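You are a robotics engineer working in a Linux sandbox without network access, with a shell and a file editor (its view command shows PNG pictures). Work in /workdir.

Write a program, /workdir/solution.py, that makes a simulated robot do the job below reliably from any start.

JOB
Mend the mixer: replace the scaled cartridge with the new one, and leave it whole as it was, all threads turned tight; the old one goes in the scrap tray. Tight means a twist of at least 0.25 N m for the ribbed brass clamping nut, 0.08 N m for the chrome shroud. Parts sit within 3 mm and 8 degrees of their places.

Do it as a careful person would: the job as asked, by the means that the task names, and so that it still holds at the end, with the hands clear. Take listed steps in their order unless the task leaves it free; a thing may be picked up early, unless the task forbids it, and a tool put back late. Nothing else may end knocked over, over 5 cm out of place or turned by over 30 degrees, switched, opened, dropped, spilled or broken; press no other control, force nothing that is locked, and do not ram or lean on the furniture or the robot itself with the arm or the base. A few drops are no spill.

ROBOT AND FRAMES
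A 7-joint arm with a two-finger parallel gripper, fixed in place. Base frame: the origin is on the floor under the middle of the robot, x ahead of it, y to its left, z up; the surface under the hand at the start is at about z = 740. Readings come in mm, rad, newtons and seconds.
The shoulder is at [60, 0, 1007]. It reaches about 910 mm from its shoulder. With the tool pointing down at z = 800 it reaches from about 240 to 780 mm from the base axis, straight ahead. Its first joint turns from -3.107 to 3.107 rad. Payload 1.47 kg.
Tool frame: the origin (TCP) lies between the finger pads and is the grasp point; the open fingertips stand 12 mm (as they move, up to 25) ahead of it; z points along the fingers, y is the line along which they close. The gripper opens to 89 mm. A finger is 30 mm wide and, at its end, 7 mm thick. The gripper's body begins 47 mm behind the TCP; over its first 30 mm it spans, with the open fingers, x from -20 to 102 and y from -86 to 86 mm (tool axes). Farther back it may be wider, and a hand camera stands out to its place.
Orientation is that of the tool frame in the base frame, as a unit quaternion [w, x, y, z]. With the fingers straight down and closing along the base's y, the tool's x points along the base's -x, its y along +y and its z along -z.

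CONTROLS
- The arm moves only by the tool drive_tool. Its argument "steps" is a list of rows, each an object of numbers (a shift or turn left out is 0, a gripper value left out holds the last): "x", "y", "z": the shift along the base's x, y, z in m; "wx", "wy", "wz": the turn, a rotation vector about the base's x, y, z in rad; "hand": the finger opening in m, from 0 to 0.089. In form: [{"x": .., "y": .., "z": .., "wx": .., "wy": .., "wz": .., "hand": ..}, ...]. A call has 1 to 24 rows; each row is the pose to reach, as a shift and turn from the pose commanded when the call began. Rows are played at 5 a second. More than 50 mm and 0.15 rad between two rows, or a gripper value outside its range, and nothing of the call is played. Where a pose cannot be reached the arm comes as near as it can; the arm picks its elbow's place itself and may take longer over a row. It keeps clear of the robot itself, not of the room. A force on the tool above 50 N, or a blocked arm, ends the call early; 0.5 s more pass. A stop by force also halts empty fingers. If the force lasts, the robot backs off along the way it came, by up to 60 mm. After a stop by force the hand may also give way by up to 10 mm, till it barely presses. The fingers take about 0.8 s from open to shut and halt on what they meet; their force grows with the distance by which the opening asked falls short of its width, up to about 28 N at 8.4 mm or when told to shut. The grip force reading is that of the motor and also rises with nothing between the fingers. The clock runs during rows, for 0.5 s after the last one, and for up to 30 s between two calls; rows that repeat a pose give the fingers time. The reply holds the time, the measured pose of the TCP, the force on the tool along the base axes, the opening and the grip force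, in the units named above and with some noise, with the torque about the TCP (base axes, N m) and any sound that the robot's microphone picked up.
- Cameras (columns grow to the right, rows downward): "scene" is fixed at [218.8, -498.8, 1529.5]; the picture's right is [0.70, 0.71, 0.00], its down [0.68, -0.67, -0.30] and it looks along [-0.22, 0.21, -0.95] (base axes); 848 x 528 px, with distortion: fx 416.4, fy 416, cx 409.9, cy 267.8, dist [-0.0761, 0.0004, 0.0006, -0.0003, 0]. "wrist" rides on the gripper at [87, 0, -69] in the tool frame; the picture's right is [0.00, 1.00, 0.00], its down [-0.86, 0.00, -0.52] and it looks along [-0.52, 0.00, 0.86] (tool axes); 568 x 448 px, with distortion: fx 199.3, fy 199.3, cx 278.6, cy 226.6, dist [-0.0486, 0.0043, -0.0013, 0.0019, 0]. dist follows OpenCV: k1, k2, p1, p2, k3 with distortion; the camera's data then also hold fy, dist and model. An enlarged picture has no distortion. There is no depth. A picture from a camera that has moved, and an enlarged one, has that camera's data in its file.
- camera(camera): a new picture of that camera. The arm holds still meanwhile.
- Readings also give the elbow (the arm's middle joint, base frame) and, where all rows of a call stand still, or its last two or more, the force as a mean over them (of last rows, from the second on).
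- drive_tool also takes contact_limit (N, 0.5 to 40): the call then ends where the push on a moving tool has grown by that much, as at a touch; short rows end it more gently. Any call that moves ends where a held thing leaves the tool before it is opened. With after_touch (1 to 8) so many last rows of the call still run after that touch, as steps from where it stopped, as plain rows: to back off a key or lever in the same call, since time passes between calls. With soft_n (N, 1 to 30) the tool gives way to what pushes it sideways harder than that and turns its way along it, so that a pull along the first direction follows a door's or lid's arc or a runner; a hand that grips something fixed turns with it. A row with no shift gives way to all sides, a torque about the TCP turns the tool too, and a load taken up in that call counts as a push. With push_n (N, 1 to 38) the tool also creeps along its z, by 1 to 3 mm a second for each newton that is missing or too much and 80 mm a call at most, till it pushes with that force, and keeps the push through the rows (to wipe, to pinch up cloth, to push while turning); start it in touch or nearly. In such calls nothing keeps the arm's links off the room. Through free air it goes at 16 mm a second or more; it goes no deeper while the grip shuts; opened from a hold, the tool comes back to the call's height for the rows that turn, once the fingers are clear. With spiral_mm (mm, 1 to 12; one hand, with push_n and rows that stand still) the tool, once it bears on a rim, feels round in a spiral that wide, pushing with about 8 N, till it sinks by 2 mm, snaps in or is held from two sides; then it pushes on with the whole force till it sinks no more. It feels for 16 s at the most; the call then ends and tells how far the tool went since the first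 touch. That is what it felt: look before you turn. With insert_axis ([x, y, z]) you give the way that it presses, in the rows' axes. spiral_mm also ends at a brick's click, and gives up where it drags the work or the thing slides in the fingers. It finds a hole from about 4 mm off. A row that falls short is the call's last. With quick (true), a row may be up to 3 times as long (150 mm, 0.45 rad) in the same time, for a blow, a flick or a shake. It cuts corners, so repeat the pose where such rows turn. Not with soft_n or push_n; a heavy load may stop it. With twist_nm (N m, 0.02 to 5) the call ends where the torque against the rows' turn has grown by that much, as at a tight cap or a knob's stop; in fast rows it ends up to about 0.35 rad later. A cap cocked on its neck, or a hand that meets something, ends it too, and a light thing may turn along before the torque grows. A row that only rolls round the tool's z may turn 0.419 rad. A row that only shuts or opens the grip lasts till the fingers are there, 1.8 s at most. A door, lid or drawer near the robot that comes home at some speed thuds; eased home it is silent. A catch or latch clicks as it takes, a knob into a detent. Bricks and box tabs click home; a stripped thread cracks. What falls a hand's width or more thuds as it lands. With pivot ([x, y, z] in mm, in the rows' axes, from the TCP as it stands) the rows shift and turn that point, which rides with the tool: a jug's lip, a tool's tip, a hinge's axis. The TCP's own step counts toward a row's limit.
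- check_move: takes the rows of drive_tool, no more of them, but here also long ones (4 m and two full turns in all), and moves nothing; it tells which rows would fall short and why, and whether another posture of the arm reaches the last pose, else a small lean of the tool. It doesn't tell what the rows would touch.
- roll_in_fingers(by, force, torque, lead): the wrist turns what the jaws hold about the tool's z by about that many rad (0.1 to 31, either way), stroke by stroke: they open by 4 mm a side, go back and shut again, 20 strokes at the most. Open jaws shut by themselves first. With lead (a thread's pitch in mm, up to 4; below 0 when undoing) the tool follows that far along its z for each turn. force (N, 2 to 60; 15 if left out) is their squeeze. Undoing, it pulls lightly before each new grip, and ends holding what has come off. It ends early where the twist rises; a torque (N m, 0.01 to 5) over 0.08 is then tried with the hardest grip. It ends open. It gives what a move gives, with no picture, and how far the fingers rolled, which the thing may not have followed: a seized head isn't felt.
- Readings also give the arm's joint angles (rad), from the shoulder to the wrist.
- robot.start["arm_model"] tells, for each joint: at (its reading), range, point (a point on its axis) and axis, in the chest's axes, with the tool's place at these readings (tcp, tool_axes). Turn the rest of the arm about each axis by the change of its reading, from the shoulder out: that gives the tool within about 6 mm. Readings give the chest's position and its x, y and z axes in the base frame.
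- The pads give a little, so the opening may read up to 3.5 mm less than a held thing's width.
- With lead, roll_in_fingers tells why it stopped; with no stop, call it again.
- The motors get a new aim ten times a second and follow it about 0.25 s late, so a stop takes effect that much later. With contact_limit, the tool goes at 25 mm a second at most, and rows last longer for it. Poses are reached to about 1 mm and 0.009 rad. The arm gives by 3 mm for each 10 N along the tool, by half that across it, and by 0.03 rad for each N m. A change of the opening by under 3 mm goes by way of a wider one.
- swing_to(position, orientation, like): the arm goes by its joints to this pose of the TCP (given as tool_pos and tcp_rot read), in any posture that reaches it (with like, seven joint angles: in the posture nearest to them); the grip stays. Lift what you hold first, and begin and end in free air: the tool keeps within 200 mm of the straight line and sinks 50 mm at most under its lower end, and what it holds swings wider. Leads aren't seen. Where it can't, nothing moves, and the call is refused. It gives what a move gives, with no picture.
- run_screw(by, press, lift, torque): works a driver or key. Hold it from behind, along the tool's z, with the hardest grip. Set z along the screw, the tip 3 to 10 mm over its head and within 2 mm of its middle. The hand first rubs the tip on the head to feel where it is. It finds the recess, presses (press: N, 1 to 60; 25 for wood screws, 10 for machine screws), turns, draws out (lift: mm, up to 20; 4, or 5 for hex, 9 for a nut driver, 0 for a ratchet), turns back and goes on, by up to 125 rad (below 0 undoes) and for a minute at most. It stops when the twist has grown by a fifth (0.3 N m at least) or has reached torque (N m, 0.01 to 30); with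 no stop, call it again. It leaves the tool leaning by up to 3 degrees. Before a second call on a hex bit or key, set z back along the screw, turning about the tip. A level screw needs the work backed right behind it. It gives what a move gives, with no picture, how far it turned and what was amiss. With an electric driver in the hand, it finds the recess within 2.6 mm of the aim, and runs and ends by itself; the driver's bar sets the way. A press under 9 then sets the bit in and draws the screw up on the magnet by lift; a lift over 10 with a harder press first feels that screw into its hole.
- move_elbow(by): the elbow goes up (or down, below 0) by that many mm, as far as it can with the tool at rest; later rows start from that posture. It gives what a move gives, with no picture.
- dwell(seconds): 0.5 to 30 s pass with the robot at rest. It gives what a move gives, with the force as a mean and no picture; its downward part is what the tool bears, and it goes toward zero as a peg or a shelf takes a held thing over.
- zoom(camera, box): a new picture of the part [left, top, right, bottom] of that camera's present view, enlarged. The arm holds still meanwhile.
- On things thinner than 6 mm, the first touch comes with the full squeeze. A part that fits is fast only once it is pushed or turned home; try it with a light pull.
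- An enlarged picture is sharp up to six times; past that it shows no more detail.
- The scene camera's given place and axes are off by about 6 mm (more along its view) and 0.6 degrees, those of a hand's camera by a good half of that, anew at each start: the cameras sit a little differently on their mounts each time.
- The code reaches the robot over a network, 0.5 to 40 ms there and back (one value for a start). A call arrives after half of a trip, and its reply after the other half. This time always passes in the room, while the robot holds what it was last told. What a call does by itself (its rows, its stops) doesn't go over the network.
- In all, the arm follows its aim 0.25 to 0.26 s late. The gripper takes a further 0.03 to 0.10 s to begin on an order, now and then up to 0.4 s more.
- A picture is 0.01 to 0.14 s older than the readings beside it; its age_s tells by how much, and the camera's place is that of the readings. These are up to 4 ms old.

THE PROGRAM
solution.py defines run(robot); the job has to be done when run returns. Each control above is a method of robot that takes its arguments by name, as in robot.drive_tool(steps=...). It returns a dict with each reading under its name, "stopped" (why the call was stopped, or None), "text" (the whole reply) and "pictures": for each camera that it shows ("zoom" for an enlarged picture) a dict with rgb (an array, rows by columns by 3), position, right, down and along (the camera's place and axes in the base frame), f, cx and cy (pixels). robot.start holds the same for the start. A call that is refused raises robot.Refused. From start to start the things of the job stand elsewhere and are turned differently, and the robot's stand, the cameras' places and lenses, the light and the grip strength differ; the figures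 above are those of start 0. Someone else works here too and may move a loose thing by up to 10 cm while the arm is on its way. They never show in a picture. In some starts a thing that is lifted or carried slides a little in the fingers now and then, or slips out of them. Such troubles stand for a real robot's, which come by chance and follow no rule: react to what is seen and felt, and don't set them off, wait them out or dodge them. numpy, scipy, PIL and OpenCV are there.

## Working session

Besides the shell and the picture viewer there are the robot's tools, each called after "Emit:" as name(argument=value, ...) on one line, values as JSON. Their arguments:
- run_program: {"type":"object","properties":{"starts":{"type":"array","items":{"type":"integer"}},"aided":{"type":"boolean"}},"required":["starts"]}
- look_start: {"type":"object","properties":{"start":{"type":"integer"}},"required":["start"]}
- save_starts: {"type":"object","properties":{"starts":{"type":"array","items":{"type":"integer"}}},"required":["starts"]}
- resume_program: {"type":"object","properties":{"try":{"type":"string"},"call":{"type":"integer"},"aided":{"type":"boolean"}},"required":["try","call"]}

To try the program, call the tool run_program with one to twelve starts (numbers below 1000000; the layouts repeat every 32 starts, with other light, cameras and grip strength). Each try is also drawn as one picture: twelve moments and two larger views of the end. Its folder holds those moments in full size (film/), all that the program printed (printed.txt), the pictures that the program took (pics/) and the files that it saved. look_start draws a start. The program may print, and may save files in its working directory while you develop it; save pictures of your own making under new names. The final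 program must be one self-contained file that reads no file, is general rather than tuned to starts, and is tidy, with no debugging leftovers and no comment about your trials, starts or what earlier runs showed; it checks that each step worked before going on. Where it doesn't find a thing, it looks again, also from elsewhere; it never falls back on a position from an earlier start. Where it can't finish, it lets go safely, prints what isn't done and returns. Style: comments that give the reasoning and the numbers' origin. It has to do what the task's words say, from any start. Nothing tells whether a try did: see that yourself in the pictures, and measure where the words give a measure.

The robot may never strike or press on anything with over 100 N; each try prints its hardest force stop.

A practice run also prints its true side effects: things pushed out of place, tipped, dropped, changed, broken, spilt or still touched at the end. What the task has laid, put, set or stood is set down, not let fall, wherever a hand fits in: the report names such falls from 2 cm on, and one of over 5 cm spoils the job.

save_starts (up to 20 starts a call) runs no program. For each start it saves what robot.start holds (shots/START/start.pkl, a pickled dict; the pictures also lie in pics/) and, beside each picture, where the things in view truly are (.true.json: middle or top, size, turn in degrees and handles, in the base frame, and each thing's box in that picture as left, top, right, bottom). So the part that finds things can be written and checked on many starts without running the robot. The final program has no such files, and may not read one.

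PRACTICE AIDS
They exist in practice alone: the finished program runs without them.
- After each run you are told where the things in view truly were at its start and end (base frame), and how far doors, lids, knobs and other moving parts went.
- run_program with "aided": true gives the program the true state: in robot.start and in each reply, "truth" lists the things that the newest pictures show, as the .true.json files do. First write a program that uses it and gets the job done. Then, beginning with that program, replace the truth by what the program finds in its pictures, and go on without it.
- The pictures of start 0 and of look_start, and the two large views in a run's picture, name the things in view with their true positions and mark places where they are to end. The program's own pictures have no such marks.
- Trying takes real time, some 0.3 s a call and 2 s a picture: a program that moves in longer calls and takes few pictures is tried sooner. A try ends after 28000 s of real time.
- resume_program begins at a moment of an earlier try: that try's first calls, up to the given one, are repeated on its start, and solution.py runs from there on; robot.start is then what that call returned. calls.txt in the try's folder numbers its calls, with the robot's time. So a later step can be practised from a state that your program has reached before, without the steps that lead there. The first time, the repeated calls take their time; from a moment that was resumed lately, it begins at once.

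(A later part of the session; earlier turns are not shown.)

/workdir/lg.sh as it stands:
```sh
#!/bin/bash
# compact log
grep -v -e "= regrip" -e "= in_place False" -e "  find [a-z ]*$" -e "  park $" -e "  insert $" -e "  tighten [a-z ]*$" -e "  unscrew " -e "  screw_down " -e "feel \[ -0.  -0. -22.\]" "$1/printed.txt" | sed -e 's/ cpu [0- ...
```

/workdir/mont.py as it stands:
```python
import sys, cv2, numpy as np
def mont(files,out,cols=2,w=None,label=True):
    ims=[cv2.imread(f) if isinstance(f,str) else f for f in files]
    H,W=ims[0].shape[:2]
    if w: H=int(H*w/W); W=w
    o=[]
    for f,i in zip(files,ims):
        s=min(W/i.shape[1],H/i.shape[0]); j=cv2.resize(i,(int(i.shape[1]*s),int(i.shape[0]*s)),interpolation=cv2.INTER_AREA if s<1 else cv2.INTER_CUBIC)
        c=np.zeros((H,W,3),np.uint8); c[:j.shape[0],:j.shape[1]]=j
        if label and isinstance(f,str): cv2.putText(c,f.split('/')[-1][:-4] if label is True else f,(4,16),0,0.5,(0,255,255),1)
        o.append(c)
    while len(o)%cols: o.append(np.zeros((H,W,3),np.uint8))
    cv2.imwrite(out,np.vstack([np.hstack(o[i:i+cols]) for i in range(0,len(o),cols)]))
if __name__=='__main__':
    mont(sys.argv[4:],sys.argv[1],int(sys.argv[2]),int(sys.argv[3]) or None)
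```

View /workdir/runs/037_start27/film.png

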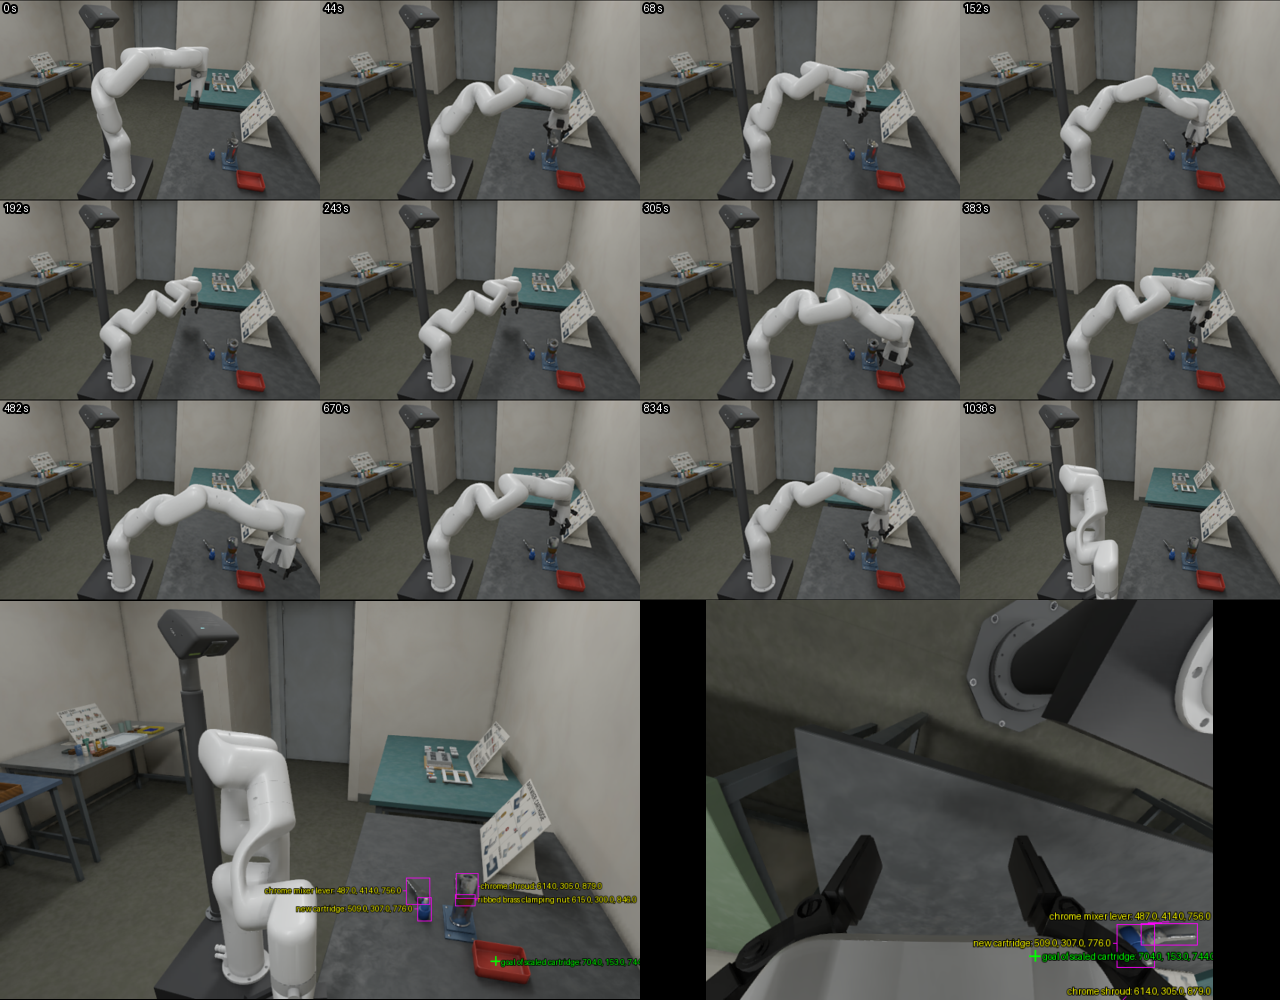

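```bash
cd /workdir; for s in 5 2; do echo ==== $s; ./lg.sh runs/037_start$s 170 | grep -v -e swing -e " turn " -e "feel \[0. 0. 8" -e "in_place" -e "Tz:" ; done | cut -c1-150 | head -330
```

```text
==== 5
 0.0 #0 survey 
 26.7 #17 = candidates [array([449., 411.])]
 26.7 #17 = survey mixer [565. 450.4] 90.1 mount [-2.1 3.2 -2.2] tray [604. 207.4] new [449.1 411.] board [844.7 679.3] err [-0. 0.4] 0.1
 26.7 #17 take_off lever True
 51.1 #22 = pick op 43.4 tool [565. 450. 900.8] tilt 0 roll -0.86
 53.6 #24 = look_in_hand 0.64 grip [0.4 0.1 25.] [564.6 449.6 912.7] yaw 90.6 tilt 0.2 | err [0.3 -0.7 0.6] ttilt 3 dyaw 0.6
 60.0 #26 DROPPED lever [376.4 469.7 935.8]
lever: the part slipped out of the fingers (dev)
 60.0 #26 free_hand 
 63.3 #28 take_off lever False
 74.4 #34 = candidates [array([432., 397.]), array([608., 297.])]
 99.6 #40 = look_on_table lever 0.71 [441.8 410.9 761.7] yaw -68.9 tilt 90.0 | err [-0.9 0.8 0.1] ttilt 90 dyaw 1.1
 99.6 #40 take_off shroud True
 126.2 #44 = pick op 53.5 tool [565.2 450. 860.1] tilt 0 roll -2.07
shroud: the shroud is not seen in the fingers
 159.9 #60 free_hand 
 169.3 #64 DROPPED shroud [422.8 485.4 951.3]
 172.6 #66 take_off shroud False
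 183.3 #72 = candidates [array([470., 509.]), array([470., 391.])]
 201.6 #78 = look_on_table shroud 0.71 [469.7 509.9 740.] yaw -7.3 tilt 0.0 | err [-0.3 -0.1 0.4] ttilt 0
 201.6 #78 take_off stop ring True
 220.6 #82 = pick op 33.4 tool [565.3 450.3 888.9] tilt 0 roll -0.79
 223.5 #84 = look_in_hand 0.71 grip [0. 0. 25.2] [564.5 450.5 912.2] yaw 90.1 tilt 0.0 | err [-0.5 0.5 0.7] ttilt 0
 229.4 #86 DROPPED stop ring [496.4 270.1 934.4]
stop ring: the part slipped out of the fingers (dev)
 229.4 #86 free_hand 
 232.7 #88 take_off stop ring False
 243.8 #94 = candidates [array([501., 285.])]
 253.2 #99 = look_on_table stop ring 0.92 [500.3 284.7 740.] yaw 125.2 tilt 0.0 | err [-0.7 -0.3 0.5] ttilt 0
 253.2 #99 take_off clamping nut True
 265.8 #104 = pick op 46.7 tool [565. 450.7 860.8] tilt 0 roll -0.73
 322.0 #128 = look_in_hand 0.72 grip [-0.3 0. 26.6] [565.3 449.6 915.5] yaw 10.3 tilt 0.5 | err [0.2 -0.2 1.] ttilt 0
 329.6 #131 DROPPED clamping nut [355. 490.9 936.6]
clamping nut: the part slipped out of the fingers (dev)
 329.6 #131 free_hand 
 332.9 #133 take_off clamping nut False
 344.0 #139 = candidates [array([392., 487.])]
 360.0 #147 = look_on_table clamping nut 0.92 [392.1 487.1 740.] yaw -23.6 tilt 0.0 | err [0.1 0.1 0.5] ttilt 0
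 360.0 #147 take_off slip washer True
 375.8 #153 = pick op 33.3 tool [565.1 450. 879.5] tilt 0 roll -0.79
 379.1 #155 = look_in_hand 0.73 grip [0.4 -0. 25.3] [565.1 450.4 910.1] yaw 90.1 tilt 0.1 | err [0.1 0.4 0.8] ttilt 0
 383.8 #157 DROPPED slip washer [420.6 422.8 936.8]
slip washer: the part slipped out of the fingers (dev)
 383.8 #157 free_hand 
 387.1 #159 take_off slip washer False
 398.8 #165 = candidates [array([476., 440.])]
 410.1 #171 = look_on_table slip washer 0.96 [478. 439.7 740.] yaw 125.2 tilt 0.0 | err [0. 0.7 0.7] ttilt 0
 410.1 #171 scrap scaled cartridge True
 420.4 #175 = pick op 24.2 tool [564.9 450.6 880.8] tilt 0 roll -0.74
 429.5 #178 DROPPED scaled cartridge [547.6 209.2 962.6]
scaled cartridge: the part slipped out of the fingers (dev)
 429.5 #178 free_hand 
 433.2 #180 scrap scaled cartridge False
 447.2 #186 = candidates [array([483., 391.]), array([484., 270.])]
 470.1 #193 = look_on_table scaled cartridge 0.00 [482.2 390.1 740.] yaw 49.7 tilt 0.0 | err [-1.8 117.2 18.5] ttilt 90 dyaw -119.3
 499.7 #201 = look_on_table scaled cartridge 0.68 [519.1 262. 757.4] yaw -107.3 tilt 90.0 | err [0.2 -1.5 -1.1] ttilt 90 dyaw 83.7
 513.2 #203 = find_tray [602. 208.4] true [603.0, 209.0, 744.0]
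 526.8 #208 = pick op 34.9 tool [477.8 274.7 774.9] tilt 10 roll -1.82
 538.0 #212 = find_tray [603. 209.4] true [603.0, 209.0, 744.0]
 538.0 #213 = look_in_hand 0.73 grip [-39.5 0. 24.2] [499.2 167. 935.2] yaw 36.0 tilt 79.9 | err [-1. 0.8 -1.] ttilt 80 dyaw 93.0
 550.7 #218 = set_down [610.6 208.2 781.6] tilt 10 J [0.28, 0.64, 0.06, 1.46, 0.05, 1.2, 0.47]
 550.7 #218 scrap scaled cartridge False
 564.1 #224 = look_on_table scaled cartridge 0.53 [569.1 217.1 760.] yaw -73.5 tilt 88.8 | err [0.7 2.1 -1.7] ttilt 90 dyaw -65.5
 581.3 #227 = find_tray [604. 207.4] true [603.0, 209.0, 744.0]
 581.3 #227 put_on new cartridge True
 594.8 #233 = look_on_table new cartridge 0.26 [430.6 382.1 758.5] yaw 109.6 tilt 90.0 | err [-19.2 3.7 -16.2] ttilt 0 dyaw 59.6
 626.3 #240 = candidates [array([482., 391.])]
 644.2 #246 = look_on_table new cartridge 0.80 [482.2 390.2 740.] yaw 49.9 tilt 0.0 | err [0.2 0.3 -0.5] ttilt 0 dyaw -0.1
 669.6 #251 = pick op 24.2 tool [481.7 390.5 800.7] tilt 0 roll -1.94
 677.0 #254 DROPPED new cartridge [488.5 395.3 895.7]
new cartridge: the part slipped out of the fingers (dev)
 677.0 #254 free_hand 
 680.5 #256 put_on new cartridge False
 691.5 #262 = candidates [array([496., 336.])]
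 710.1 #269 = look_on_table new cartridge 0.72 [496.8 370.9 756.8] yaw -3.6 tilt 90.0 | err [-0.5 0.4 -0.4] ttilt 90 dyaw 91.4
 743.7 #274 = pick op 34.5 tool [493.7 326.3 774.] tilt 15 roll 1.75
 748.3 #276 = look_in_hand 0.65 grip [-38.8 0.2 27.] [496.4 370. 846.7] yaw -3.7 tilt 89.9 | err [0.1 0.5 0.6] ttilt 90 dyaw 91.3
 769.3 #284 = set_down [541.7 68.7 790.5] tilt 63 J [0.2, 0.46, -0.05, 2.84, 0.0, -1.25, 0.02]
 769.3 #284 put_on new cartridge False
 786.1 #291 = look_on_table new cartridge 0.73 [549.9 70.3 740.] yaw 52.9 tilt 0.0 | err [-0.2 -0.5 -0.5] ttilt 0 dyaw -1.1
 802.0 #295 = pick op 24.0 tool [549.9 70.7 801.1] tilt 0 roll -1.75
 815.7 #299 = look_in_hand 0.59 grip [-0.2 0.1 59.1] [566.2 450.2 912.4] yaw -179.1 tilt 0.0 | err [0.7 0.2 0.9] ttilt 0 dyaw -1.1
 830.6 #307 feel [-0. -0. -20.7] -> True went [0.2 0.1 -14.8] F [0.1 0.9 -0.3]
 831.7 #308 rest {'push_n': 15} went [0.2 0.1 -0.1] F [-3.4 -2.5 9.4] | clock: 831.7
 831.7 #308 = insert [565.8 450.9 821.8] yaw -180.0 tilt 0.0 | err [0.3 -0.1 1.3] ttilt 0 dyaw -1.0
 834.8 #310 put_on new cartridge False
 846.8 #316 = look_on_mixer new cartridge 0.74 [565.4 450.5 820.6] yaw -179.8 tilt 0.0 | err [-0.1 -0.5 0.1] ttilt 0 dyaw -0.8
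 846.8 #316 put_on slip washer True
 859.2 #321 = look_on_table slip washer 0.80 [477.7 439.8 740.] yaw 125.2 tilt 0.0 | err [-0.3 0.8 0.7] ttilt 0
 888.8 #325 = look_on_table shroud 0.75 [469.9 510. 740.] yaw -7.3 tilt 0.0 | err [-0.1 -0. 0.4] ttilt 0
 909.2 #330 = pick op 53.7 tool [470.4 510. 779.8] tilt 0 roll -1.43
 913.8 #332 = look_in_hand 0.81 grip [0.5 -0. 39.6] [469.8 510.9 828.9] yaw -7.3 tilt 0.0 | err [-0.2 -0.1 0.2] ttilt 0
 927.8 #337 = set_down [335.3 389.8 779.7] tilt 0 J [0.54, 0.21, 0.43, 2.18, -0.13, 0.78, -1.48]
 934.9 #341 = look_on_table slip washer 0.98 [478. 439.5 740.] yaw 125.2 tilt 0.0 | err [-0. 0.5 0.7] ttilt 0
 956.8 #350 = pick op 34.0 tool [477.4 439.3 765.3] tilt 0 roll -2.24
 965.4 #354 = look_in_hand 0.71 grip [-0.4 0. 25.2] [565.6 450.5 910.7] yaw 90.4 tilt 0.3 | err [0.6 -0.5 0.4] ttilt 0
 979.8 #363 feel [-0. -0. -18.8] -> True went [1.4 0.7 -14.8] F [-0.5 0.1 0.5]
 979.8 #363 = insert [565.9 450.9 854.] yaw 90.0 tilt 0.1 | err [-0.1 -0.1 -0.3] ttilt 0
 982.5 #365 put_on slip washer False
 989.8 #369 = look_on_mixer slip washer 0.85 [565.7 450.9 853.9] yaw 90.1 tilt 0.0 | err [-0.3 -0.1 0.6] ttilt 0
 989.8 #369 put_on clamping nut True
 997.5 #373 = look_on_table clamping nut 0.86 [392. 487. 740.] yaw -23.6 tilt 0.0 | err [0. 0. 0.5] ttilt 0
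1011.9 #376 = pick op 47.3 tool [392.3 487.3 771.4] tilt 0 roll -0.54
1023.0 #380 = look_in_hand 0.67 grip [-0.2 -0. 31.] [565.8 449.8 911.7] yaw 89.7 tilt 0.3 | err [-0.2 -0.2 0.2] ttilt 0
1034.7 #387 feel [-0. -0. -8.] -> True went [0.7 0.5 -5.3] F [0.2 -0.2 -1.3]
1037.4 #388 rest {'push_n': 10, 'spiral_mm': 3} went [-0.6 -0.6 -8.] F [-1.2 -1.6 4.2] stopped in row 3: it sank and bears again, or is held from two 
1037.4 #388 = insert [565. 450.2 834.7] yaw 90.7 tilt 0.1 | err [-0. 0.2 0.2] ttilt 0
1100.2 #412 = tighten True
1103.3 #414 put_on clamping nut False
1111.2 #419 = look_on_mixer clamping nut 0.81 [564.6 450. 830.1] yaw 90.1 tilt 0.0 | err [-0.4 0. 0.6] ttilt 0
1111.2 #419 put_on stop ring True
1119.2 #423 = look_on_table stop ring 0.00 [474.9 304. 757.] yaw -104.5 tilt 90.0 | err [45.7 -0.6 14.] ttilt 0
1132.8 #429 = candidates [array([430., 309.])]
1140.9 #433 = look_on_table stop ring 0.89 [429.6 308.1 740.] yaw 125.2 tilt 0.0 | err [-0.4 0.1 0.5] ttilt 0
1151.8 #436 = pick op 33.5 tool [429.5 307.9 766.] tilt 0 roll -0.00
1160.9 #440 = look_in_hand 0.75 grip [0.3 -0. 25.6] [564.3 449.7 911.7] yaw 90.3 tilt 0.5 | err [-0.7 -0.3 0.2] ttilt 0
1175.6 #450 feel [-0. -0. -10.8] -> True went [0. 0.1 -6.5] F [-1.5 -0.3 0.]
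1175.6 #450 = insert [565.3 450.3 863.3] yaw 89.9 tilt 0.3 | err [-0.7 0.3 0.8] ttilt 0
1178.3 #452 put_on stop ring False
1184.4 #456 = look_on_mixer stop ring 0.76 [565.7 450.4 863.2] yaw 90.1 tilt 0.0 | err [-0.3 0.4 0.7] ttilt 0
1184.4 #456 put_on shroud True
1193.4 #461 = look_on_table shroud 0.81 [336.1 390. 740.] yaw -3.6 tilt 0.0 | err [0.1 0. 0.4] ttilt 0
1208.3 #467 = pick op 53.2 tool [336.2 390. 780.] tilt 0 roll 1.13
1211.0 #468 SLIP shroud from [336.2 390. 780.] at [336.6 390.8 825.9] the part slipped out of the fingers
shroud: the part slipped out of the fingers
1211.0 #468 free_hand 
1216.4 #471 put_on shroud False
1222.2 #475 = look_on_table shroud 0.81 [338.3 391.2 740.] yaw -3.8 tilt 0.0 | err [0.3 0.2 0.4] ttilt 0
1234.8 #479 = pick op 54.1 tool [338.4 391.8 780.7] tilt 0 roll -0.62
1245.2 #483 = look_in_hand 0.73 grip [-0.4 -0.1 40.4] [565.1 450. 910.2] yaw 90.0 tilt 0.0 | err [0.1 0.1 0.6] ttilt 0
1259.9 #492 feel [-0. -0. -43.4] -> True went [0.3 -0.1 -17.4] F [-0.2 -0.6 -0.1]
1278.9 #493 rest {'push_n': 10, 'spiral_mm': 3} went [-1. 0. -20.] F [-0.1 -0.5 5.8] | clock: 1278.9
1278.9 #493 = insert [565.5 450.3 822.] yaw 86.5 tilt 1.1 | err [-0. 0.2 -0.6] ttilt 0
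1316.7 #512 = tighten True
1319.6 #514 put_on shroud False
1327.3 #518 = look_on_mixer shroud 0.73 [565. 450.1 820.] yaw 90.1 tilt 0.0 | err [-0. 0.1 0.4] ttilt 0
1327.3 #518 put_on lever True
1343.8 #526 = look_on_table lever 0.73 [442.9 410.5 761.7] yaw -70.5 tilt 90.0 | err [0.2 0.6 0.1] ttilt 90 dyaw 0.5
1375.2 #532 = pick op 44.4 tool [441.5 410.3 778.9] tilt 10 roll -2.44
1379.8 #534 = look_in_hand 0.69 grip [1.7 0.8 16.3] [441.6 411.3 850.2] yaw -70.5 tilt 90.1 | err [-0.1 1.3 0.6] ttilt 90 dyaw 0.5
1402.9 #543 = set_down [421.9 435.7 764.1] tilt 63 J [0.85, 0.52, 0.03, 2.58, 0.01, -1.07, -0.01]
1402.9 #543 put_on lever False
1422.7 #552 = look_on_table lever 0.61 [429.1 445.1 740.] yaw 154.6 tilt 0.0 | err [0.3 -0.7 0.] ttilt 0 dyaw -0.4
1454.2 #558 = pick op 43.6 tool [429. 445.3 765.6] tilt 0 roll -1.74
1463.8 #562 = look_in_hand 0.61 grip [-0.2 -0.1 26.9] [565.3 449.7 909.3] yaw 89.5 tilt 0.3 | err [-0.4 -0.7 -0.7] ttilt 0 dyaw -0.5
1478.5 #572 feel [-0. -0. -16.6] -> True went [0. -0.5 -12.3] F [0.3 -0.1 -0.5]
1479.6 #573 rest {'push_n': 15} went [0.5 0.5 -0.1] F [-2.4 -2.1 8.4] | clock: 1479.6
1479.6 #573 = insert [565.3 450.5 875.2] yaw 90.0 tilt 0.4 | err [0.3 -1. -0.6] ttilt 0 dyaw 0.0
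1482.9 #575 put_on lever False
1495.5 #581 = look_on_mixer lever 0.70 [565.6 450.4 875.1] yaw 90.0 tilt 0.4 | err [0.6 -0.9 -0.1] ttilt 3 dyaw 0.0
1495.5 #581 scrap scaled cartridge True
1514.1 #588 = look_on_table scaled cartridge 0.76 [568.6 214.6 761.2] yaw 71.9 tilt 89.3 | err [0.5 1.5 -0.9] ttilt 90 dyaw 79.9
1529.3 #590 = find_tray [602. 208.4] true [603.0, 209.0, 744.0]
The mixer is mended.
1531.8 #591 end
==== 2
 0.0 #0 survey 
 25.5 #17 = candidates [array([274., -605.])]
 25.5 #17 = survey mixer [349.9 -514.8] 0.2 mount [-1.9 -0. 5.] tray [52.9 -535.8] new [274.3 -604.8] board [626.6 -791.8] err [-0.1 0.2] 0.2
 25.5 #17 take_off lever True
 46.8 #20 = pick op 43.2 tool [350.1 -515. 901.2] tilt 0 roll -0.99
 49.4 #22 = look_in_hand 0.62 grip [-0.2 -0.1 25.7] [350.4 -514.6 911.2] yaw 0.4 tilt 0.0 | err [-1. 0.6 0.2] ttilt 3 dyaw 0.4
 55.2 #24 DROPPED lever [351.8 -381. 936.5]
lever: the part slipped out of the fingers (dev)
 55.2 #24 free_hand 
 58.6 #26 take_off lever False
 69.9 #32 = candidates [array([262., -452.])]
 88.7 #39 = look_on_table lever 0.62 [265.1 -466.4 761.3] yaw -167.7 tilt 92.8 | err [0.2 -0.8 -0.5] ttilt 90 dyaw 0.3
 88.7 #39 take_off shroud True
 126.1 #44 = pick op 53.7 tool [350. -515.3 860.9] tilt 0 roll -1.99
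 154.9 #56 = look_in_hand 0.70 grip [-0.8 -0. 39.] [349.2 -515.2 912.5] yaw -80.3 tilt 0.1 | err [0.2 -0.1 -0.2] ttilt 0
 160.9 #58 DROPPED shroud [352.5 -400.3 950.5]
shroud: the part slipped out of the fingers (dev)
 160.9 #58 free_hand 
 164.3 #60 take_off shroud False
 175.2 #66 = candidates [array([358., -278.])]
 187.5 #72 = look_on_table shroud 0.79 [357.9 -277.3 740.] yaw -108.9 tilt 0.0 | err [-0.1 -0.3 0.4] ttilt 0
 187.5 #72 take_off stop ring True
 201.8 #78 = pick op 34.1 tool [349.1 -514.9 888.8] tilt 0 roll -0.86
 204.8 #80 = look_in_hand 0.78 grip [0.9 -0.1 25.6] [350.3 -515. 910.8] yaw 0.2 tilt 0.0 | err [0.3 -0. 0.3] ttilt 0
 209.8 #82 DROPPED stop ring [412.5 -420.3 937.1]
stop ring: the part slipped out of the fingers (dev)
 209.8 #82 free_hand 
 213.0 #84 take_off stop ring False
 224.4 #90 = candidates [array([393., -449.])]
 236.4 #96 = look_on_table stop ring 0.89 [392.5 -448.8 740.] yaw 43.9 tilt 0.0 | err [-0.5 0.2 0.5] ttilt 180
 236.4 #96 take_off clamping nut True
 246.2 #100 = pick op 46.3 tool [350. -515. 861.7] tilt 0 roll -1.09
 296.6 #121 = look_in_hand 0.79 grip [0.3 0. 27.7] [350.2 -514. 914.9] yaw -80.9 tilt 0.1 | err [0.2 -0. 0.4] ttilt 0
 302.1 #123 DROPPED clamping nut [460.9 -397.3 939.4]
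clamping nut: the part slipped out of the fingers (dev)
 302.1 #123 free_hand 
 305.5 #125 take_off clamping nut False
 316.6 #131 = candidates [array([435., -428.])]
 326.3 #135 = look_on_table clamping nut 0.74 [435.8 -428.1 740.] yaw -101.7 tilt 0.0 | err [-0.2 -0.1 0.5] ttilt 0
 326.3 #135 take_off slip washer True
 339.4 #138 = pick op 34.4 tool [349.9 -515.2 880.1] tilt 0 roll -0.84
 342.7 #140 = look_in_hand 0.74 grip [-0.2 -0. 26.4] [349.9 -515.6 910.5] yaw 0.2 tilt 0.0 | err [-0.1 0.4 0.2] ttilt 0
 347.3 #142 DROPPED slip washer [345.6 -491.6 937.4]
slip washer: the part slipped out of the fingers (dev)
 347.3 #142 free_hand 
 350.6 #144 take_off slip washer False
 363.9 #150 = candidates []
 372.6 #155 = look_on_mixer slip washer 0.91 [349.8 -514.3 869.2] yaw 0.1 tilt 27.0 | err [-0.4 -0.1 0.6] ttilt 27
slip washer: the fingers do not hold the slip washer
 382.0 #158 free_hand 
 385.9 #160 take_off slip washer False
 391.7 #164 = look_on_mixer slip washer 0.83 [350. -513.2 869.] yaw 0.1 tilt 37.6 | err [0. -0.6 0.2] ttilt 37
 403.6 #169 = pick op 33.5 tool [349.8 -512.7 894.8] tilt 0 roll 0.76
 406.8 #171 = look_in_hand 0.71 grip [0.4 -0.6 25.5] [349.6 -512.9 921.5] yaw 0.1 tilt 37.6 | err [-0.4 -0.2 0.7] ttilt 37
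 421.9 #176 = set_down [481.1 -313.5 768.9] tilt 37 J [-0.73, 0.91, 0.16, 1.02, -0.1, 1.86, 0.06]
 421.9 #176 scrap scaled cartridge True
 431.9 #181 = pick op 23.6 tool [349.4 -514.7 880.6] tilt 0 roll 0.01
 441.5 #184 DROPPED scaled cartridge [53.8 -465.1 961.]
scaled cartridge: the part slipped out of the fingers (dev)
 441.5 #184 free_hand 
 444.8 #186 scrap scaled cartridge False
 458.6 #192 = candidates [array([112., -393.])]
 480.2 #203 = look_on_table scaled cartridge 0.66 [111.3 -427.5 757.4] yaw 179.1 tilt 90.0 | err [1.3 0. -2.] ttilt 90 dyaw -88.9
 498.1 #206 = find_tray [56.9 -534.8] true [57.0, -535.0, 744.0]
 505.9 #209 = pick op 34.7 tool [111.8 -387.4 774.8] tilt 0 roll 0.08
 513.0 #212 = find_tray [57.9 -533.8] true [57.0, -535.0, 744.0]
 513.0 #213 = look_in_hand 0.45 grip [40.1 -0.7 18.1] [58.2 -504.5 941.8] yaw 179.8 tilt 89.8 | err [1.4 -0. -2.5] ttilt 90 dyaw -89.2
 525.4 #218 = set_down [57.4 -529.1 782.1] tilt 0 J [-1.25, 0.35, -0.35, 1.97, 0.16, 0.85, -0.11]
 525.4 #218 scrap scaled cartridge False
 539.2 #224 = look_on_table scaled cartridge 0.69 [58. -569.2 762.2] yaw -179.4 tilt 90.9 | err [0.4 -0.7 -1.7] ttilt 90 dyaw -88.4
 555.3 #227 = find_tray [55.9 -535.8] true [57.0, -535.0, 744.0]
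 555.3 #227 put_on new cartridge True
 568.9 #233 = look_on_table new cartridge 0.76 [274.6 -604.5 740.] yaw -90.3 tilt 0.0 | err [0.6 -0. -0.5] ttilt 0 dyaw 0.7
 587.8 #236 = pick op 24.2 tool [274.6 -604.1 800.3] tilt 0 roll -0.45
 595.8 #239 DROPPED new cartridge [291.8 -586.3 905.6]
new cartridge: the part slipped out of the fingers (dev)
 595.8 #239 free_hand 
 599.2 #241 put_on new cartridge False
 612.9 #247 = candidates [array([318., -644.])]
 631.5 #255 = look_on_table new cartridge 0.78 [300.7 -612.7 757.4] yaw 22.7 tilt 90.0 | err [2. 0.8 -0.9] ttilt 90 dyaw 89.7
 655.7 #259 = pick op 71.9 tool [319. -643.8 767.9] tilt 25 roll 1.76
 660.5 #261 = look_in_hand 0.81 grip [-0. 35.6 11.7] [300.7 -612.5 848.] yaw 22.7 tilt 90.0 | err [2. 1.1 -0.3] ttilt 91 dyaw 88.7
 682.3 #270 = set_down [-66. -324.3 770.5] tilt 25 J [-2.1, -0.33, 0.28, 2.84, -0.65, 0.43, 1.49]
 682.3 #270 put_on new cartridge False
 696.4 #277 = look_on_table new cartridge 0.70 [-84. -293.4 757.4] yaw 22.1 tilt 90.0 | err [2. 1. -1.] ttilt 90 dyaw 89.1
 718.3 #280 = pick op 34.4 tool [-65.5 -337.2 773.6] tilt 25 roll -0.45
 723.0 #282 = look_in_hand 0.80 grip [-36.3 -0.4 34.8] [-83.3 -293.7 847.6] yaw 22.1 tilt 90.0 | err [1.7 0.7 -0.7] ttilt 90 dyaw 89.1
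 748.3 #291 = set_down [555.3 -276.8 788.7] tilt 63 J [-0.36, 0.52, -0.16, 2.58, -0.04, -1.06, 0.1]
 748.3 #291 put_on new cartridge False
 765.1 #298 = look_on_table new cartridge 0.82 [570.1 -284.8 740.] yaw -92.7 tilt 0.0 | err [0. -0.3 -0.5] ttilt 0 dyaw 0.3
 783.3 #302 = pick op 23.6 tool [570. -284.9 800.5] tilt 0 roll -1.74
 795.0 #306 = look_in_hand 0.58 grip [0.2 -0.1 59.6] [350. -515. 911.4] yaw 89.1 tilt 0.3 | err [-0.1 0.5 -0.1] ttilt 0 dyaw -0.9
 808.7 #313 feel [-0. -0. -21.3] -> True went [0. -0.1 -16.4] F [0.3 0. 1.3]
 809.8 #314 rest {'push_n': 15} went [0.6 -1. -0.2] F [-1.6 3.1 10.9] | clock: 809.8
 809.8 #314 = insert [350.4 -515.9 820.7] yaw 90.2 tilt 0.2 | err [0.5 -0.4 0.2] ttilt 0 dyaw -0.8
 812.9 #316 put_on new cartridge False
 826.7 #323 = look_on_mixer new cartridge 0.73 [350. -515.4 819.9] yaw 92.1 tilt 0.0 | err [-0. 0.1 -0.6] ttilt 0 dyaw 1.1
 826.7 #323 put_on slip washer True
 838.3 #327 = look_on_table slip washer 0.97 [468.6 -304.3 740.] yaw 66.2 tilt 0.0 | err [-0.4 -0.3 0.7] ttilt 0
 849.1 #331 = pick op 34.3 tool [468.3 -304.6 765.5] tilt 0 roll 0.83
 858.8 #335 = look_in_hand 0.74 grip [-0.4 0. 26.1] [349.9 -514. 910.4] yaw 0.3 tilt 0.2 | err [-0.1 -0. -0.9] ttilt 0
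 873.0 #344 feel [-0. -0. -18.4] -> True went [-0.4 0.4 -15.] F [0.1 -0.8 0.1]
 873.0 #344 = insert [349.1 -514.5 853.4] yaw 0.3 tilt 0.2 | err [0.1 0.5 -0.9] ttilt 0
 875.8 #346 put_on slip washer False
 882.5 #350 = look_on_mixer slip washer 0.83 [349.2 -514.6 853.5] yaw 0.2 tilt 0.0 | err [0.2 0.4 0.2] ttilt 0
 882.5 #350 put_on clamping nut True
 891.0 #355 = look_on_table clamping nut 0.90 [435.4 -428.3 740.] yaw -101.7 tilt 0.0 | err [-0.6 -0.3 0.5] ttilt 0
 913.8 #361 = pick op 47.4 tool [435.9 -428.4 771.4] tilt 0 roll -1.64
 930.1 #366 = look_in_hand 0.79 grip [-0.1 -0.1 31.3] [350.4 -514.9 911.2] yaw 0.1 tilt 0.4 | err [0.4 -0. 0.6] ttilt 0
 940.1 #371 feel [-0. -0. -14.] -> True went [0.4 -0.9 -5.1] F [0.7 -0.3 0.5]
 940.1 #371 = insert [349.9 -514.8 834.9] yaw 0.1 tilt 0.4 | err [-0.1 0.1 0.3] ttilt 0
1017.5 #406 = tighten True
1020.4 #408 put_on clamping nut False
1027.6 #412 = look_on_mixer clamping nut 0.89 [350. -514.9 830.1] yaw 0.2 tilt 0.0 | err [0. 0.1 0.6] ttilt 0
1027.6 #412 put_on stop ring True
1034.9 #416 = look_on_table stop ring 0.89 [392.7 -448.3 740.] yaw 43.9 tilt 0.0 | err [-0.3 0.7 0.5] ttilt 180
1065.4 #424 = pick op 33.3 tool [392.7 -446.8 768.9] tilt 20 roll -1.64
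1070.0 #426 = look_in_hand 0.86 grip [5.5 -0. 30.4] [391.9 -452.4 826.7] yaw 43.9 tilt 1.2 | err [-0.1 -3.4 -1.8] ttilt 180
1085.5 #431 = set_down [472.9 -347.4 770.6] tilt 19 J [-0.79, 0.61, 0.12, 1.48, -0.07, 1.38, 0.04]
1085.5 #431 put_on stop ring False
1093.2 #435 = look_on_table stop ring 0.88 [471.5 -346. 740.] yaw -77.7 tilt 0.0 | err [-0.5 0. -0.5] ttilt 180 (stale)
1102.6 #438 = pick op 34.3 tool [471. -345.6 766.1] tilt 0 roll -0.69
1112.6 #442 = look_in_hand 0.70 grip [0.5 -0. 26.8] [350.1 -515. 910.7] yaw 0.3 tilt 0.2 | err [0.1 0. -0.8] ttilt 180
1122.9 #448 feel [-0. -0. -11.] -> True went [-0.2 -0.1 -7.6] F [-0.7 -0.4 0.8]
1122.9 #448 = insert [349.5 -514.5 862.4] yaw 0.3 tilt 0.2 | err [-0.5 -0.5 -0.1] ttilt 180
1125.8 #450 put_on stop ring False
1134.2 #454 = look_on_mixer stop ring 0.77 [349.9 -514.1 862.8] yaw 0.2 tilt 0.0 | err [-0.1 -0.1 0.3] ttilt 180
1134.2 #454 put_on shroud True
1142.4 #458 = look_on_table shroud 0.77 [358.2 -277.2 740.] yaw -108.9 tilt 0.0 | err [0.2 -0.2 0.4] ttilt 0
1153.9 #461 = pick op 54.0 tool [358.5 -277. 780.8] tilt 0 roll -0.57
1164.6 #465 = look_in_hand 0.71 grip [-0.2 0. 40.7] [349.9 -514.9 911.7] yaw -0.3 tilt 0.3 | err [-0.3 0.2 0.1] ttilt 0
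1181.0 #474 feel [-0. -0. -41.6] -> True went [0.1 0.1 -35.2] F [-0.6 0.5 0.]
1181.0 #474 = insert [350.1 -514.9 822.4] yaw 0.2 tilt 0.3 | err [-0.1 0.2 -0.2] ttilt 0
1212.8 #488 = tighten True
1215.8 #490 put_on shroud False
1227.1 #497 = look_on_mixer shroud 0.72 [350. -514.9 819.8] yaw 0.2 tilt 0.0 | err [0. 0.1 0.2] ttilt 0
1227.1 #497 put_on lever True
1241.9 #504 = look_on_table lever 0.71 [265.2 -465.4 761.7] yaw -167.3 tilt 90.0 | err [0.1 0. 0.1] ttilt 90 dyaw 0.7
1270.9 #510 = pick op 7.4 tool [203.7 -453.5 767.1] tilt 0 roll 1.63
1275.5 #512 = look_in_hand 0.76 grip [-51.5 -25.2 39.8] [259.9 -467.5 816.4] yaw -167.3 tilt 89.8 | err [-5. -4.9 -20.4] ttilt 91 dyaw -7.3
lever: the lever did not touch down where it should
1291.5 #516 free_hand 
1316.6 #525 put_on lever False
1329.1 #531 = look_on_table lever 0.19 [325.6 -339.5 761.8] yaw -9.1 tilt 90.0 | err [-4.9 24.8 5.2] ttilt 176 dyaw -25.1
1356.6 #537 = candidates [array([332., -359.])]
1373.9 #543 = look_on_table lever 0.63 [333.1 -360. 767.6] yaw 16.6 tilt 174.5 | err [0.8 0.4 1.7] ttilt 176 dyaw 0.6
1405.3 #549 = pick op 44.0 tool [331.8 -351.4 779.] tilt 25 roll -1.50
1409.9 #551 = look_in_hand 0.55 grip [-5.5 -0.9 18.2] [334.6 -363.1 851.3] yaw 18.3 tilt 175.1 | err [-0.1 -2.8 -2.] ttilt 176 dyaw 2.3
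1433.6 #560 = set_down [505.1 -269.6 775.9] tilt 63 J [-0.55, 0.48, 0.0, 2.73, -0.0, -1.18, 0.0]
1433.6 #560 put_on lever False
1450.4 #567 = look_on_table lever 0.70 [513.4 -278.3 761.8] yaw -125.3 tilt 90.0 | err [0.1 -0.6 0.2] ttilt 90 dyaw -0.3
1474.3 #570 = pick op 44.3 tool [514.3 -279.3 778.3] tilt 10 roll 0.00
1478.8 #572 = look_in_hand 0.66 grip [4.5 -0.3 13.8] [516. -279.6 852.] yaw -125.5 tilt 91.4 | err [2.7 -1.9 2.2] ttilt 90 dyaw -0.5
1496.8 #580 = set_down [494.6 -352.6 764.1] tilt 63 J [-0.72, 0.52, 0.04, 2.61, 0.01, -1.09, -0.02]
1496.8 #580 put_on lever False
1513.6 #587 = look_on_table lever 0.61 [507.9 -361.6 740.] yaw -106.6 tilt 0.0 | err [-0.3 0. -0.] ttilt 0 dyaw -1.6
1537.8 #591 = pick op 43.6 tool [508.3 -361.8 766.4] tilt 0 roll 1.13
1548.5 #595 = look_in_hand 0.56 grip [-0.1 -0.1 27.9] [350.3 -515.2 909.2] yaw 0.4 tilt 0.2 | err [-1.1 -0. -0.9] ttilt 0 dyaw 0.4
1557.1 #600 feel [-0. -0. -8.] -> True went [-0.3 -0.1 -7.7] F [-1.6 0.1 0.4]
1560.2 #601 rest {'push_n': 10, 'spiral_mm': 3} went [-0.2 0.2 -12.5] F [-1.5 1.3 4.1] stopped in row 3: it sank and bears again, or is held from two 
1561.3 #602 rest {'push_n': 15} went [0. -0.3 -0.1] F [-2.8 4.8 9.8] | clock: 1561.3
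1561.3 #602 = insert [349.6 -515.2 874.8] yaw 0.4 tilt 0.6 | err [-0.9 0.2 -1.2] ttilt 1 dyaw -0.6
1564.6 #604 put_on lever False
1576.8 #610 = look_on_mixer lever 0.66 [349.9 -514.8 875.4] yaw -0.1 tilt 0.8 | err [-0.2 0.2 -0.] ttilt 3 dyaw -1.1
1576.8 #610 scrap scaled cartridge True
1595.1 #617 = look_on_table scaled cartridge 0.64 [57.9 -569.2 761.9] yaw -179.7 tilt 91.3 | err [0.3 -0.7 -2.2] ttilt 90 dyaw -88.7
1611.7 #619 = find_tray [56.9 -534.8] true [57.0, -535.0, 744.0]
The mixer is mended.
1614.5 #620 end
```

```bash
cd /workdir; sed -n '/take_off shroud True/,/take_off shroud False/p' runs/037_start5/printed.txt | cut -c1-170; ls runs/037_start5/pics | sed -n 14,32p; sed -n 55,68p runs/037_start5/calls.txt | cut -c1-220; cat t47.py
```

```text
  99.6 #40   take_off shroud True
 126.2 #44     = pick op 53.5 tool [565.2 450.  860.1] tilt 0 roll -2.07 cpu 0.3
 126.2 #44     unscrew shroud
 127.5 #45       turn 0.53 went 0.49 Tz 0.02 F [ 1.4 -1.6 -2.7] 
 128.9 #46       feel [0. 0. 8.] -> True went [0. 0. 0.] F [-1.1 -2.  -0.2]
 135.5 #49       = regrip op 53.0 F [-0.2  0.1  0.2] cpu 0.0
 139.1 #50       turn 4.89 went 4.59 Tz -0.02 F [-3.8 -3.  -0.5] 
 140.6 #51       feel [0. 0. 8.] -> True went [0. 0. 0.] F [-1.2 -0.7 -1.5]
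 149.5 #56       = regrip op 53.8 F [-0.  -0.2  0.3] cpu 0.0
 153.1 #57       turn 4.91 went 4.60 Tz 0.00 F [-0.1  0.8 -0.8] 
shroud: the shroud is not seen in the fingers
 159.9 #60   free_hand 
 163.8 #62     park 
 169.3 #64         DROPPED shroud [422.8 485.4 951.3]
 172.6 #66   take_off shroud False
012_wrist.png
013_zoom.json
013_zoom.png
016_wrist.json
016_wrist.png
017_zoom.json
017_zoom.png
019_wrist.json
019_wrist.png
020_zoom.json
020_zoom.png
029_zoom.json
029_zoom.png
038_wrist.json
038_wrist.png
040_wrist.json
040_wrist.png
043_wrist.json
043_wrist.png
55 148.2 s drive_tool
56 149.5 s drive_tool
57 153.1 s drive_tool
58 155.6 s drive_tool
59 159.9 s drive_tool
60 160.0 s zoom
61 162.7 s drive_tool
62 163.8 s drive_tool
63 167.8 s drive_tool
64 169.3 s drive_tool
65 171.4 s drive_tool
66 172.6 s drive_tool
67 173.9 s drive_tool
68 174.0 s camera
from t44 import *
run=sys.argv[1]; b,f,mount=setup(run)
V=views(run,mount,sel=lambda i,fn,m:'zoom' in fn and m['tag'].startswith('look_on'))
seen=[]
for g in groups(V):
    kind,name=g[0].meta['tag'].split(' ',1); part=next(p for p in b.parts if p.name==name); xy=g[-1].tool.xy
    t=g[-1].truth.get(NAMES[name]); c=np.array(t['centre'],float) if t else np.zeros(3)
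    if len(sys.argv)>2 and name not in sys.argv[2:]: continue
    if length(xy-SHOULDER)>690 and length(xy-c[:2])>100: continue
    if sum(n==name and length(xy-p)<8 for n,p in seen)>=1: continue
    seen.append((name,xy)); from_truth(b,g[-1].truth)
    for q in b.parts:
        tq=g[-1].truth.get(NAMES[q.name])
        if tq and tq.get('tilt',0)>5: q.pose=None
    f.close_views=lambda *a:g; t0=time.time()
    s,p=f.look_on_table(part,xy) if 'table' in kind else f.look_on_mixer(part)
    mid={'lever':[28.6,0,16],'scaled cartridge':[1.5,0,35.5],'new cartridge':[1.5,0,35.5]}.get(name,part.shape.middle)
    print(g[-1].meta['n'],kind[8:],name,f'{s:.2f} tilt {math.degrees(math.acos(np.clip(p.axes[2,2],-1,1))):.0f} true {t and t.get("tilt")} err',(p.place(np.array(mid,float))-c).round(1),f'{time.time()-t0:.0f}s',flush=True)
```

```bash
cd /workdir; python3 - <<'E'
import json
for i,l in enumerate(open('runs/037_start5/meta.jsonl')):
    m=json.loads(l)
    if 55<m['n']<70: print(i,m['n'],m['call'],m['tag'],m['pos'],m['op'],[ (t['name'],t['centre'],t.get('tilt')) for t in m['truth'] or [] if 'shroud' in t['name']])
E
ls runs/037_start5/pics | sed -n 30,50p; cat t44.py; cat dv.py
```

```text
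18 60 zoom look_in_hand  [564.7, 449.8, 950.9] 53.8 [('chrome shroud', [564.0, 449.0, 916.0], 4)]
19 68 camera find shroud [423.6, 486.0, 981.1] 88.6 [('chrome shroud', [470.0, 510.0, 767.0], 0)]
040_wrist.png
043_wrist.json
043_wrist.png
046_zoom.json
046_zoom.png
048_zoom.json
048_zoom.png
051_zoom.json
051_zoom.png
076_zoom.json
076_zoom.png
086_wrist.json
086_wrist.png
088_wrist.json
088_wrist.png
091_wrist.json
091_wrist.png
096_zoom.json
096_zoom.png
098_zoom.json
098_zoom.png
# collect view sets (views,pose,others,kind) per part from stored aided runs
from t19 import *
import pickle
def groups(V):
    out=[]
    for v in V:
        n=3 if 'cartridge' in v.meta['tag'] or 'lever' in v.meta['tag'] else 2
        if out and out[-1][-1].meta['tag']==v.meta['tag'] and len(out[-1])<n and v.meta['n']-out[-1][-1].meta['n']<7: out[-1].append(v)
        else: out.append([v])
    return out
def collect(name,runs):
    S=[]
    for run in runs:
        b,f,mount=setup(run); part=next(p for p in b.parts if p.name==name)
        V=views(run,mount,sel=lambda i,fn,m:'zoom' in fn and m['tag'] in ('look_on_table '+name,'look_on_mixer '+name,'find '+name))
        seen=[]
        for g in groups(V):
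            t=g[-1].truth.get(NAMES[name]); c=np.array(t['centre'],float)
            if len(g)<2 or length(g[-1].tool.xy-c[:2])>45 or any(length(c-s)<2 for s in seen): continue
            seen.append(c); from_truth(b,g[-1].truth); others=b.things(but=[part],near=c[:2])
            if c[2]>815:
                k=0.1*(part.key is not None); s=b.seat(part); slack=[1,1,2,0,0.05*(part.shape is LEVER),k]
                sc,p=best_fit(part.shape,g,[s.moved(STILL,UP*j*k/3) for j in range(-3,4)],[1,1,3],slack,s.axes,others); ax=s.axes; kind='mixer'
            else:
                fits=[]
                for poses in part.rests(c[:2]+(28.6*unit(math.radians(t['yaw'])) if name=='lever' and t['tilt']==0 else 0)):
                    slack=[3,3,0,0,0,0.1*(len(poses)>1)]; fits.append((*best_fit(part.shape,g,poses,[16,16,0],slack,others=others),slack))
                sc,p,slack=max(fits,key=lambda x:x[0]); ax=np.eye(3); kind='table%d'%round(math.degrees(math.acos(np.clip(p.axes[2,2],-1,1))))
            print(run,kind,round(sc,2),c,t.get('tilt'))
            if sc<0.5: continue
            S.append(dict(views=g,pose=p,others=others,kind=kind,slack=slack,axes=ax,run=run))
    return S
def fitshape(make,x,S,steps=(.5,.25,.12),floor=None):
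    x=np.array(x,float)
    kinds={s['kind'] for s in S}; w={k:1/sum(s['kind']==k for s in S)**0.5 for k in kinds}
    def score(x):
        sh=make(x); return sum(w[s['kind']]*support(sh,s['views'],floor(sh,s) if floor else s['pose'],others=s['others'],most=1000)[0] for s in S)/sum(w[s['kind']] for s in S)
    for st in steps:
        best=score(x)
        for _ in range(3):
            imp=False
            for k in range(len(x)):
                for d in (st,-st):
                    while True:
                        y=x.copy(); y[k]+=d; v=score(y)
                        if v>best+1e-4: best,x,imp=v,y,True
                        else: break
            if not imp: break
        sh=make(x)
        for s in S: s['pose']=refine(sh,s['views'],floor(sh,s) if floor else s['pose'],s['slack'],s['axes'],s['others'])
        print(st,x.round(2).tolist(),round(score(x),3),flush=True)
    for s in S: print(s['run'],s['kind'],support(sh,s['views'],s['pose'],others=s['others']).round(2),s['pose'].origin)
    return x
def ground(sh,s):
    p=s['pose']
    return p if s['kind']=='mixer' else p.lifted(740-p.place(sh.fixed[:,:3])[:,2].min())
RUNS=['023_start10','025_start4','025_start7','025_start10','025_start23','026_start5']
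if __name__=='__main__':
    S=collect('shroud',RUNS)
    def sh(x): return Shape([(x[0],0),(x[1],0),(x[2],x[3]),(x[4],x[5]),(x[6],x[5]),(x[6],x[7]),(x[8],x[7]),(x[0],x[9])])
    fitshape(sh,[24.7,26.9,25.9,50.8,21.1,54.7,12.9,51.5,21,45.5],S,floor=ground)
import json, glob, cv2, numpy as np, math, os, sys
np.set_printoptions(precision=2,suppress=True,linewidth=170)
for _f in sorted(glob.glob('/workdir/src/*.py')): exec(compile(open(_f).read(),_f,'exec'))
from mont import mont
def load(f):
    p=json.load(open(f[:-4]+'.json')); p={k:(np.array(v,float) if isinstance(v,list) else v) for k,v in p.items()}
    p['rgb']=cv2.imread(f)[...,::-1].copy(); p['file']=f; return p
def pics(run,kind='*'): return [load(f) for f in sorted(glob.glob(f'runs/{run}/pics/*_{kind}.png'))]
def views(run,mount=np.zeros(6),sel=None):
    """wrist/zoom views of a run made with Spy; .meta has truth"""
    root='data' if os.path.exists(f'data/{run}') else 'runs'
    meta=[json.loads(l) for l in open(f'{root}/{run}/meta.jsonl')]
    fs=[f for f in sorted(glob.glob(f'{root}/{run}/pics/*.png'),key=lambda f:int(os.path.basename(f).split('_')[0])) if not f.endswith('000_scene.png')]
    assert len(fs)==len(meta),(len(fs),len(meta))
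    out=[];truth={}
    for i,(f,m) in enumerate(zip(fs,meta)):
        truth={**truth,**{t['name']:t for t in m['truth'] or []}}
        if i==0: w,x,y,z=m['rot']; eye=Pose(m['pos'],Rotation.from_quat([x,y,z,w]).as_matrix()).inverse()@camera_frame(load(f))
        if sel and not sel(i,f,m): continue
        w,x,y,z=m['rot']; tool=Pose(m['pos'],Rotation.from_quat([x,y,z,w]).as_matrix())
        p=load(f); c=camera_frame(p); v=View(p,c,mount) if 'scene' in f else View(p,tool@eye,mount,tool,m['op']); v.meta=m; v.file=f; v.truth=truth; v.zoomed='zoom' in f; out.append(v)
    return out
def bgr(v): return cv2.imread(v.file)
SURVEYS=sorted(os.path.basename(d) for d in glob.glob('data/016_*'))
def true_mixer(v):
    t=v.truth['chrome shroud']; return np.array([*t['centre'][:2],math.radians(t['yaw']+180)])

def draw(im,v,shape,pose,col=(0,255,0),others=(),k=1):
    p,_=shape.edges(v,pose,others)
    for u in v.project(pose.place(p)): cv2.circle(im,(int((u[0]+.5)*k*16-8),int((u[1]+.5)*k*16-8)),10,col,-1,cv2.LINE_AA,4)
    return im
def calib(V,P,W=()):
    mount=np.zeros(6)
    for within,reach in ((12,0),(3,3),(2,1.2)):
        S=[(v,k,px) for v in V for k,r in enumerate(rivet_places(P)) if (px:=find_rivet(v,r,within)) is not None]
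        T=[sight_fingertips(v,reach) for v in W if reach]
        P,mount,off=fit_plate(S,T,P)
        for v in (*V,*W): v.remount(mount)
    calib.T=T
    return P,mount,off
```

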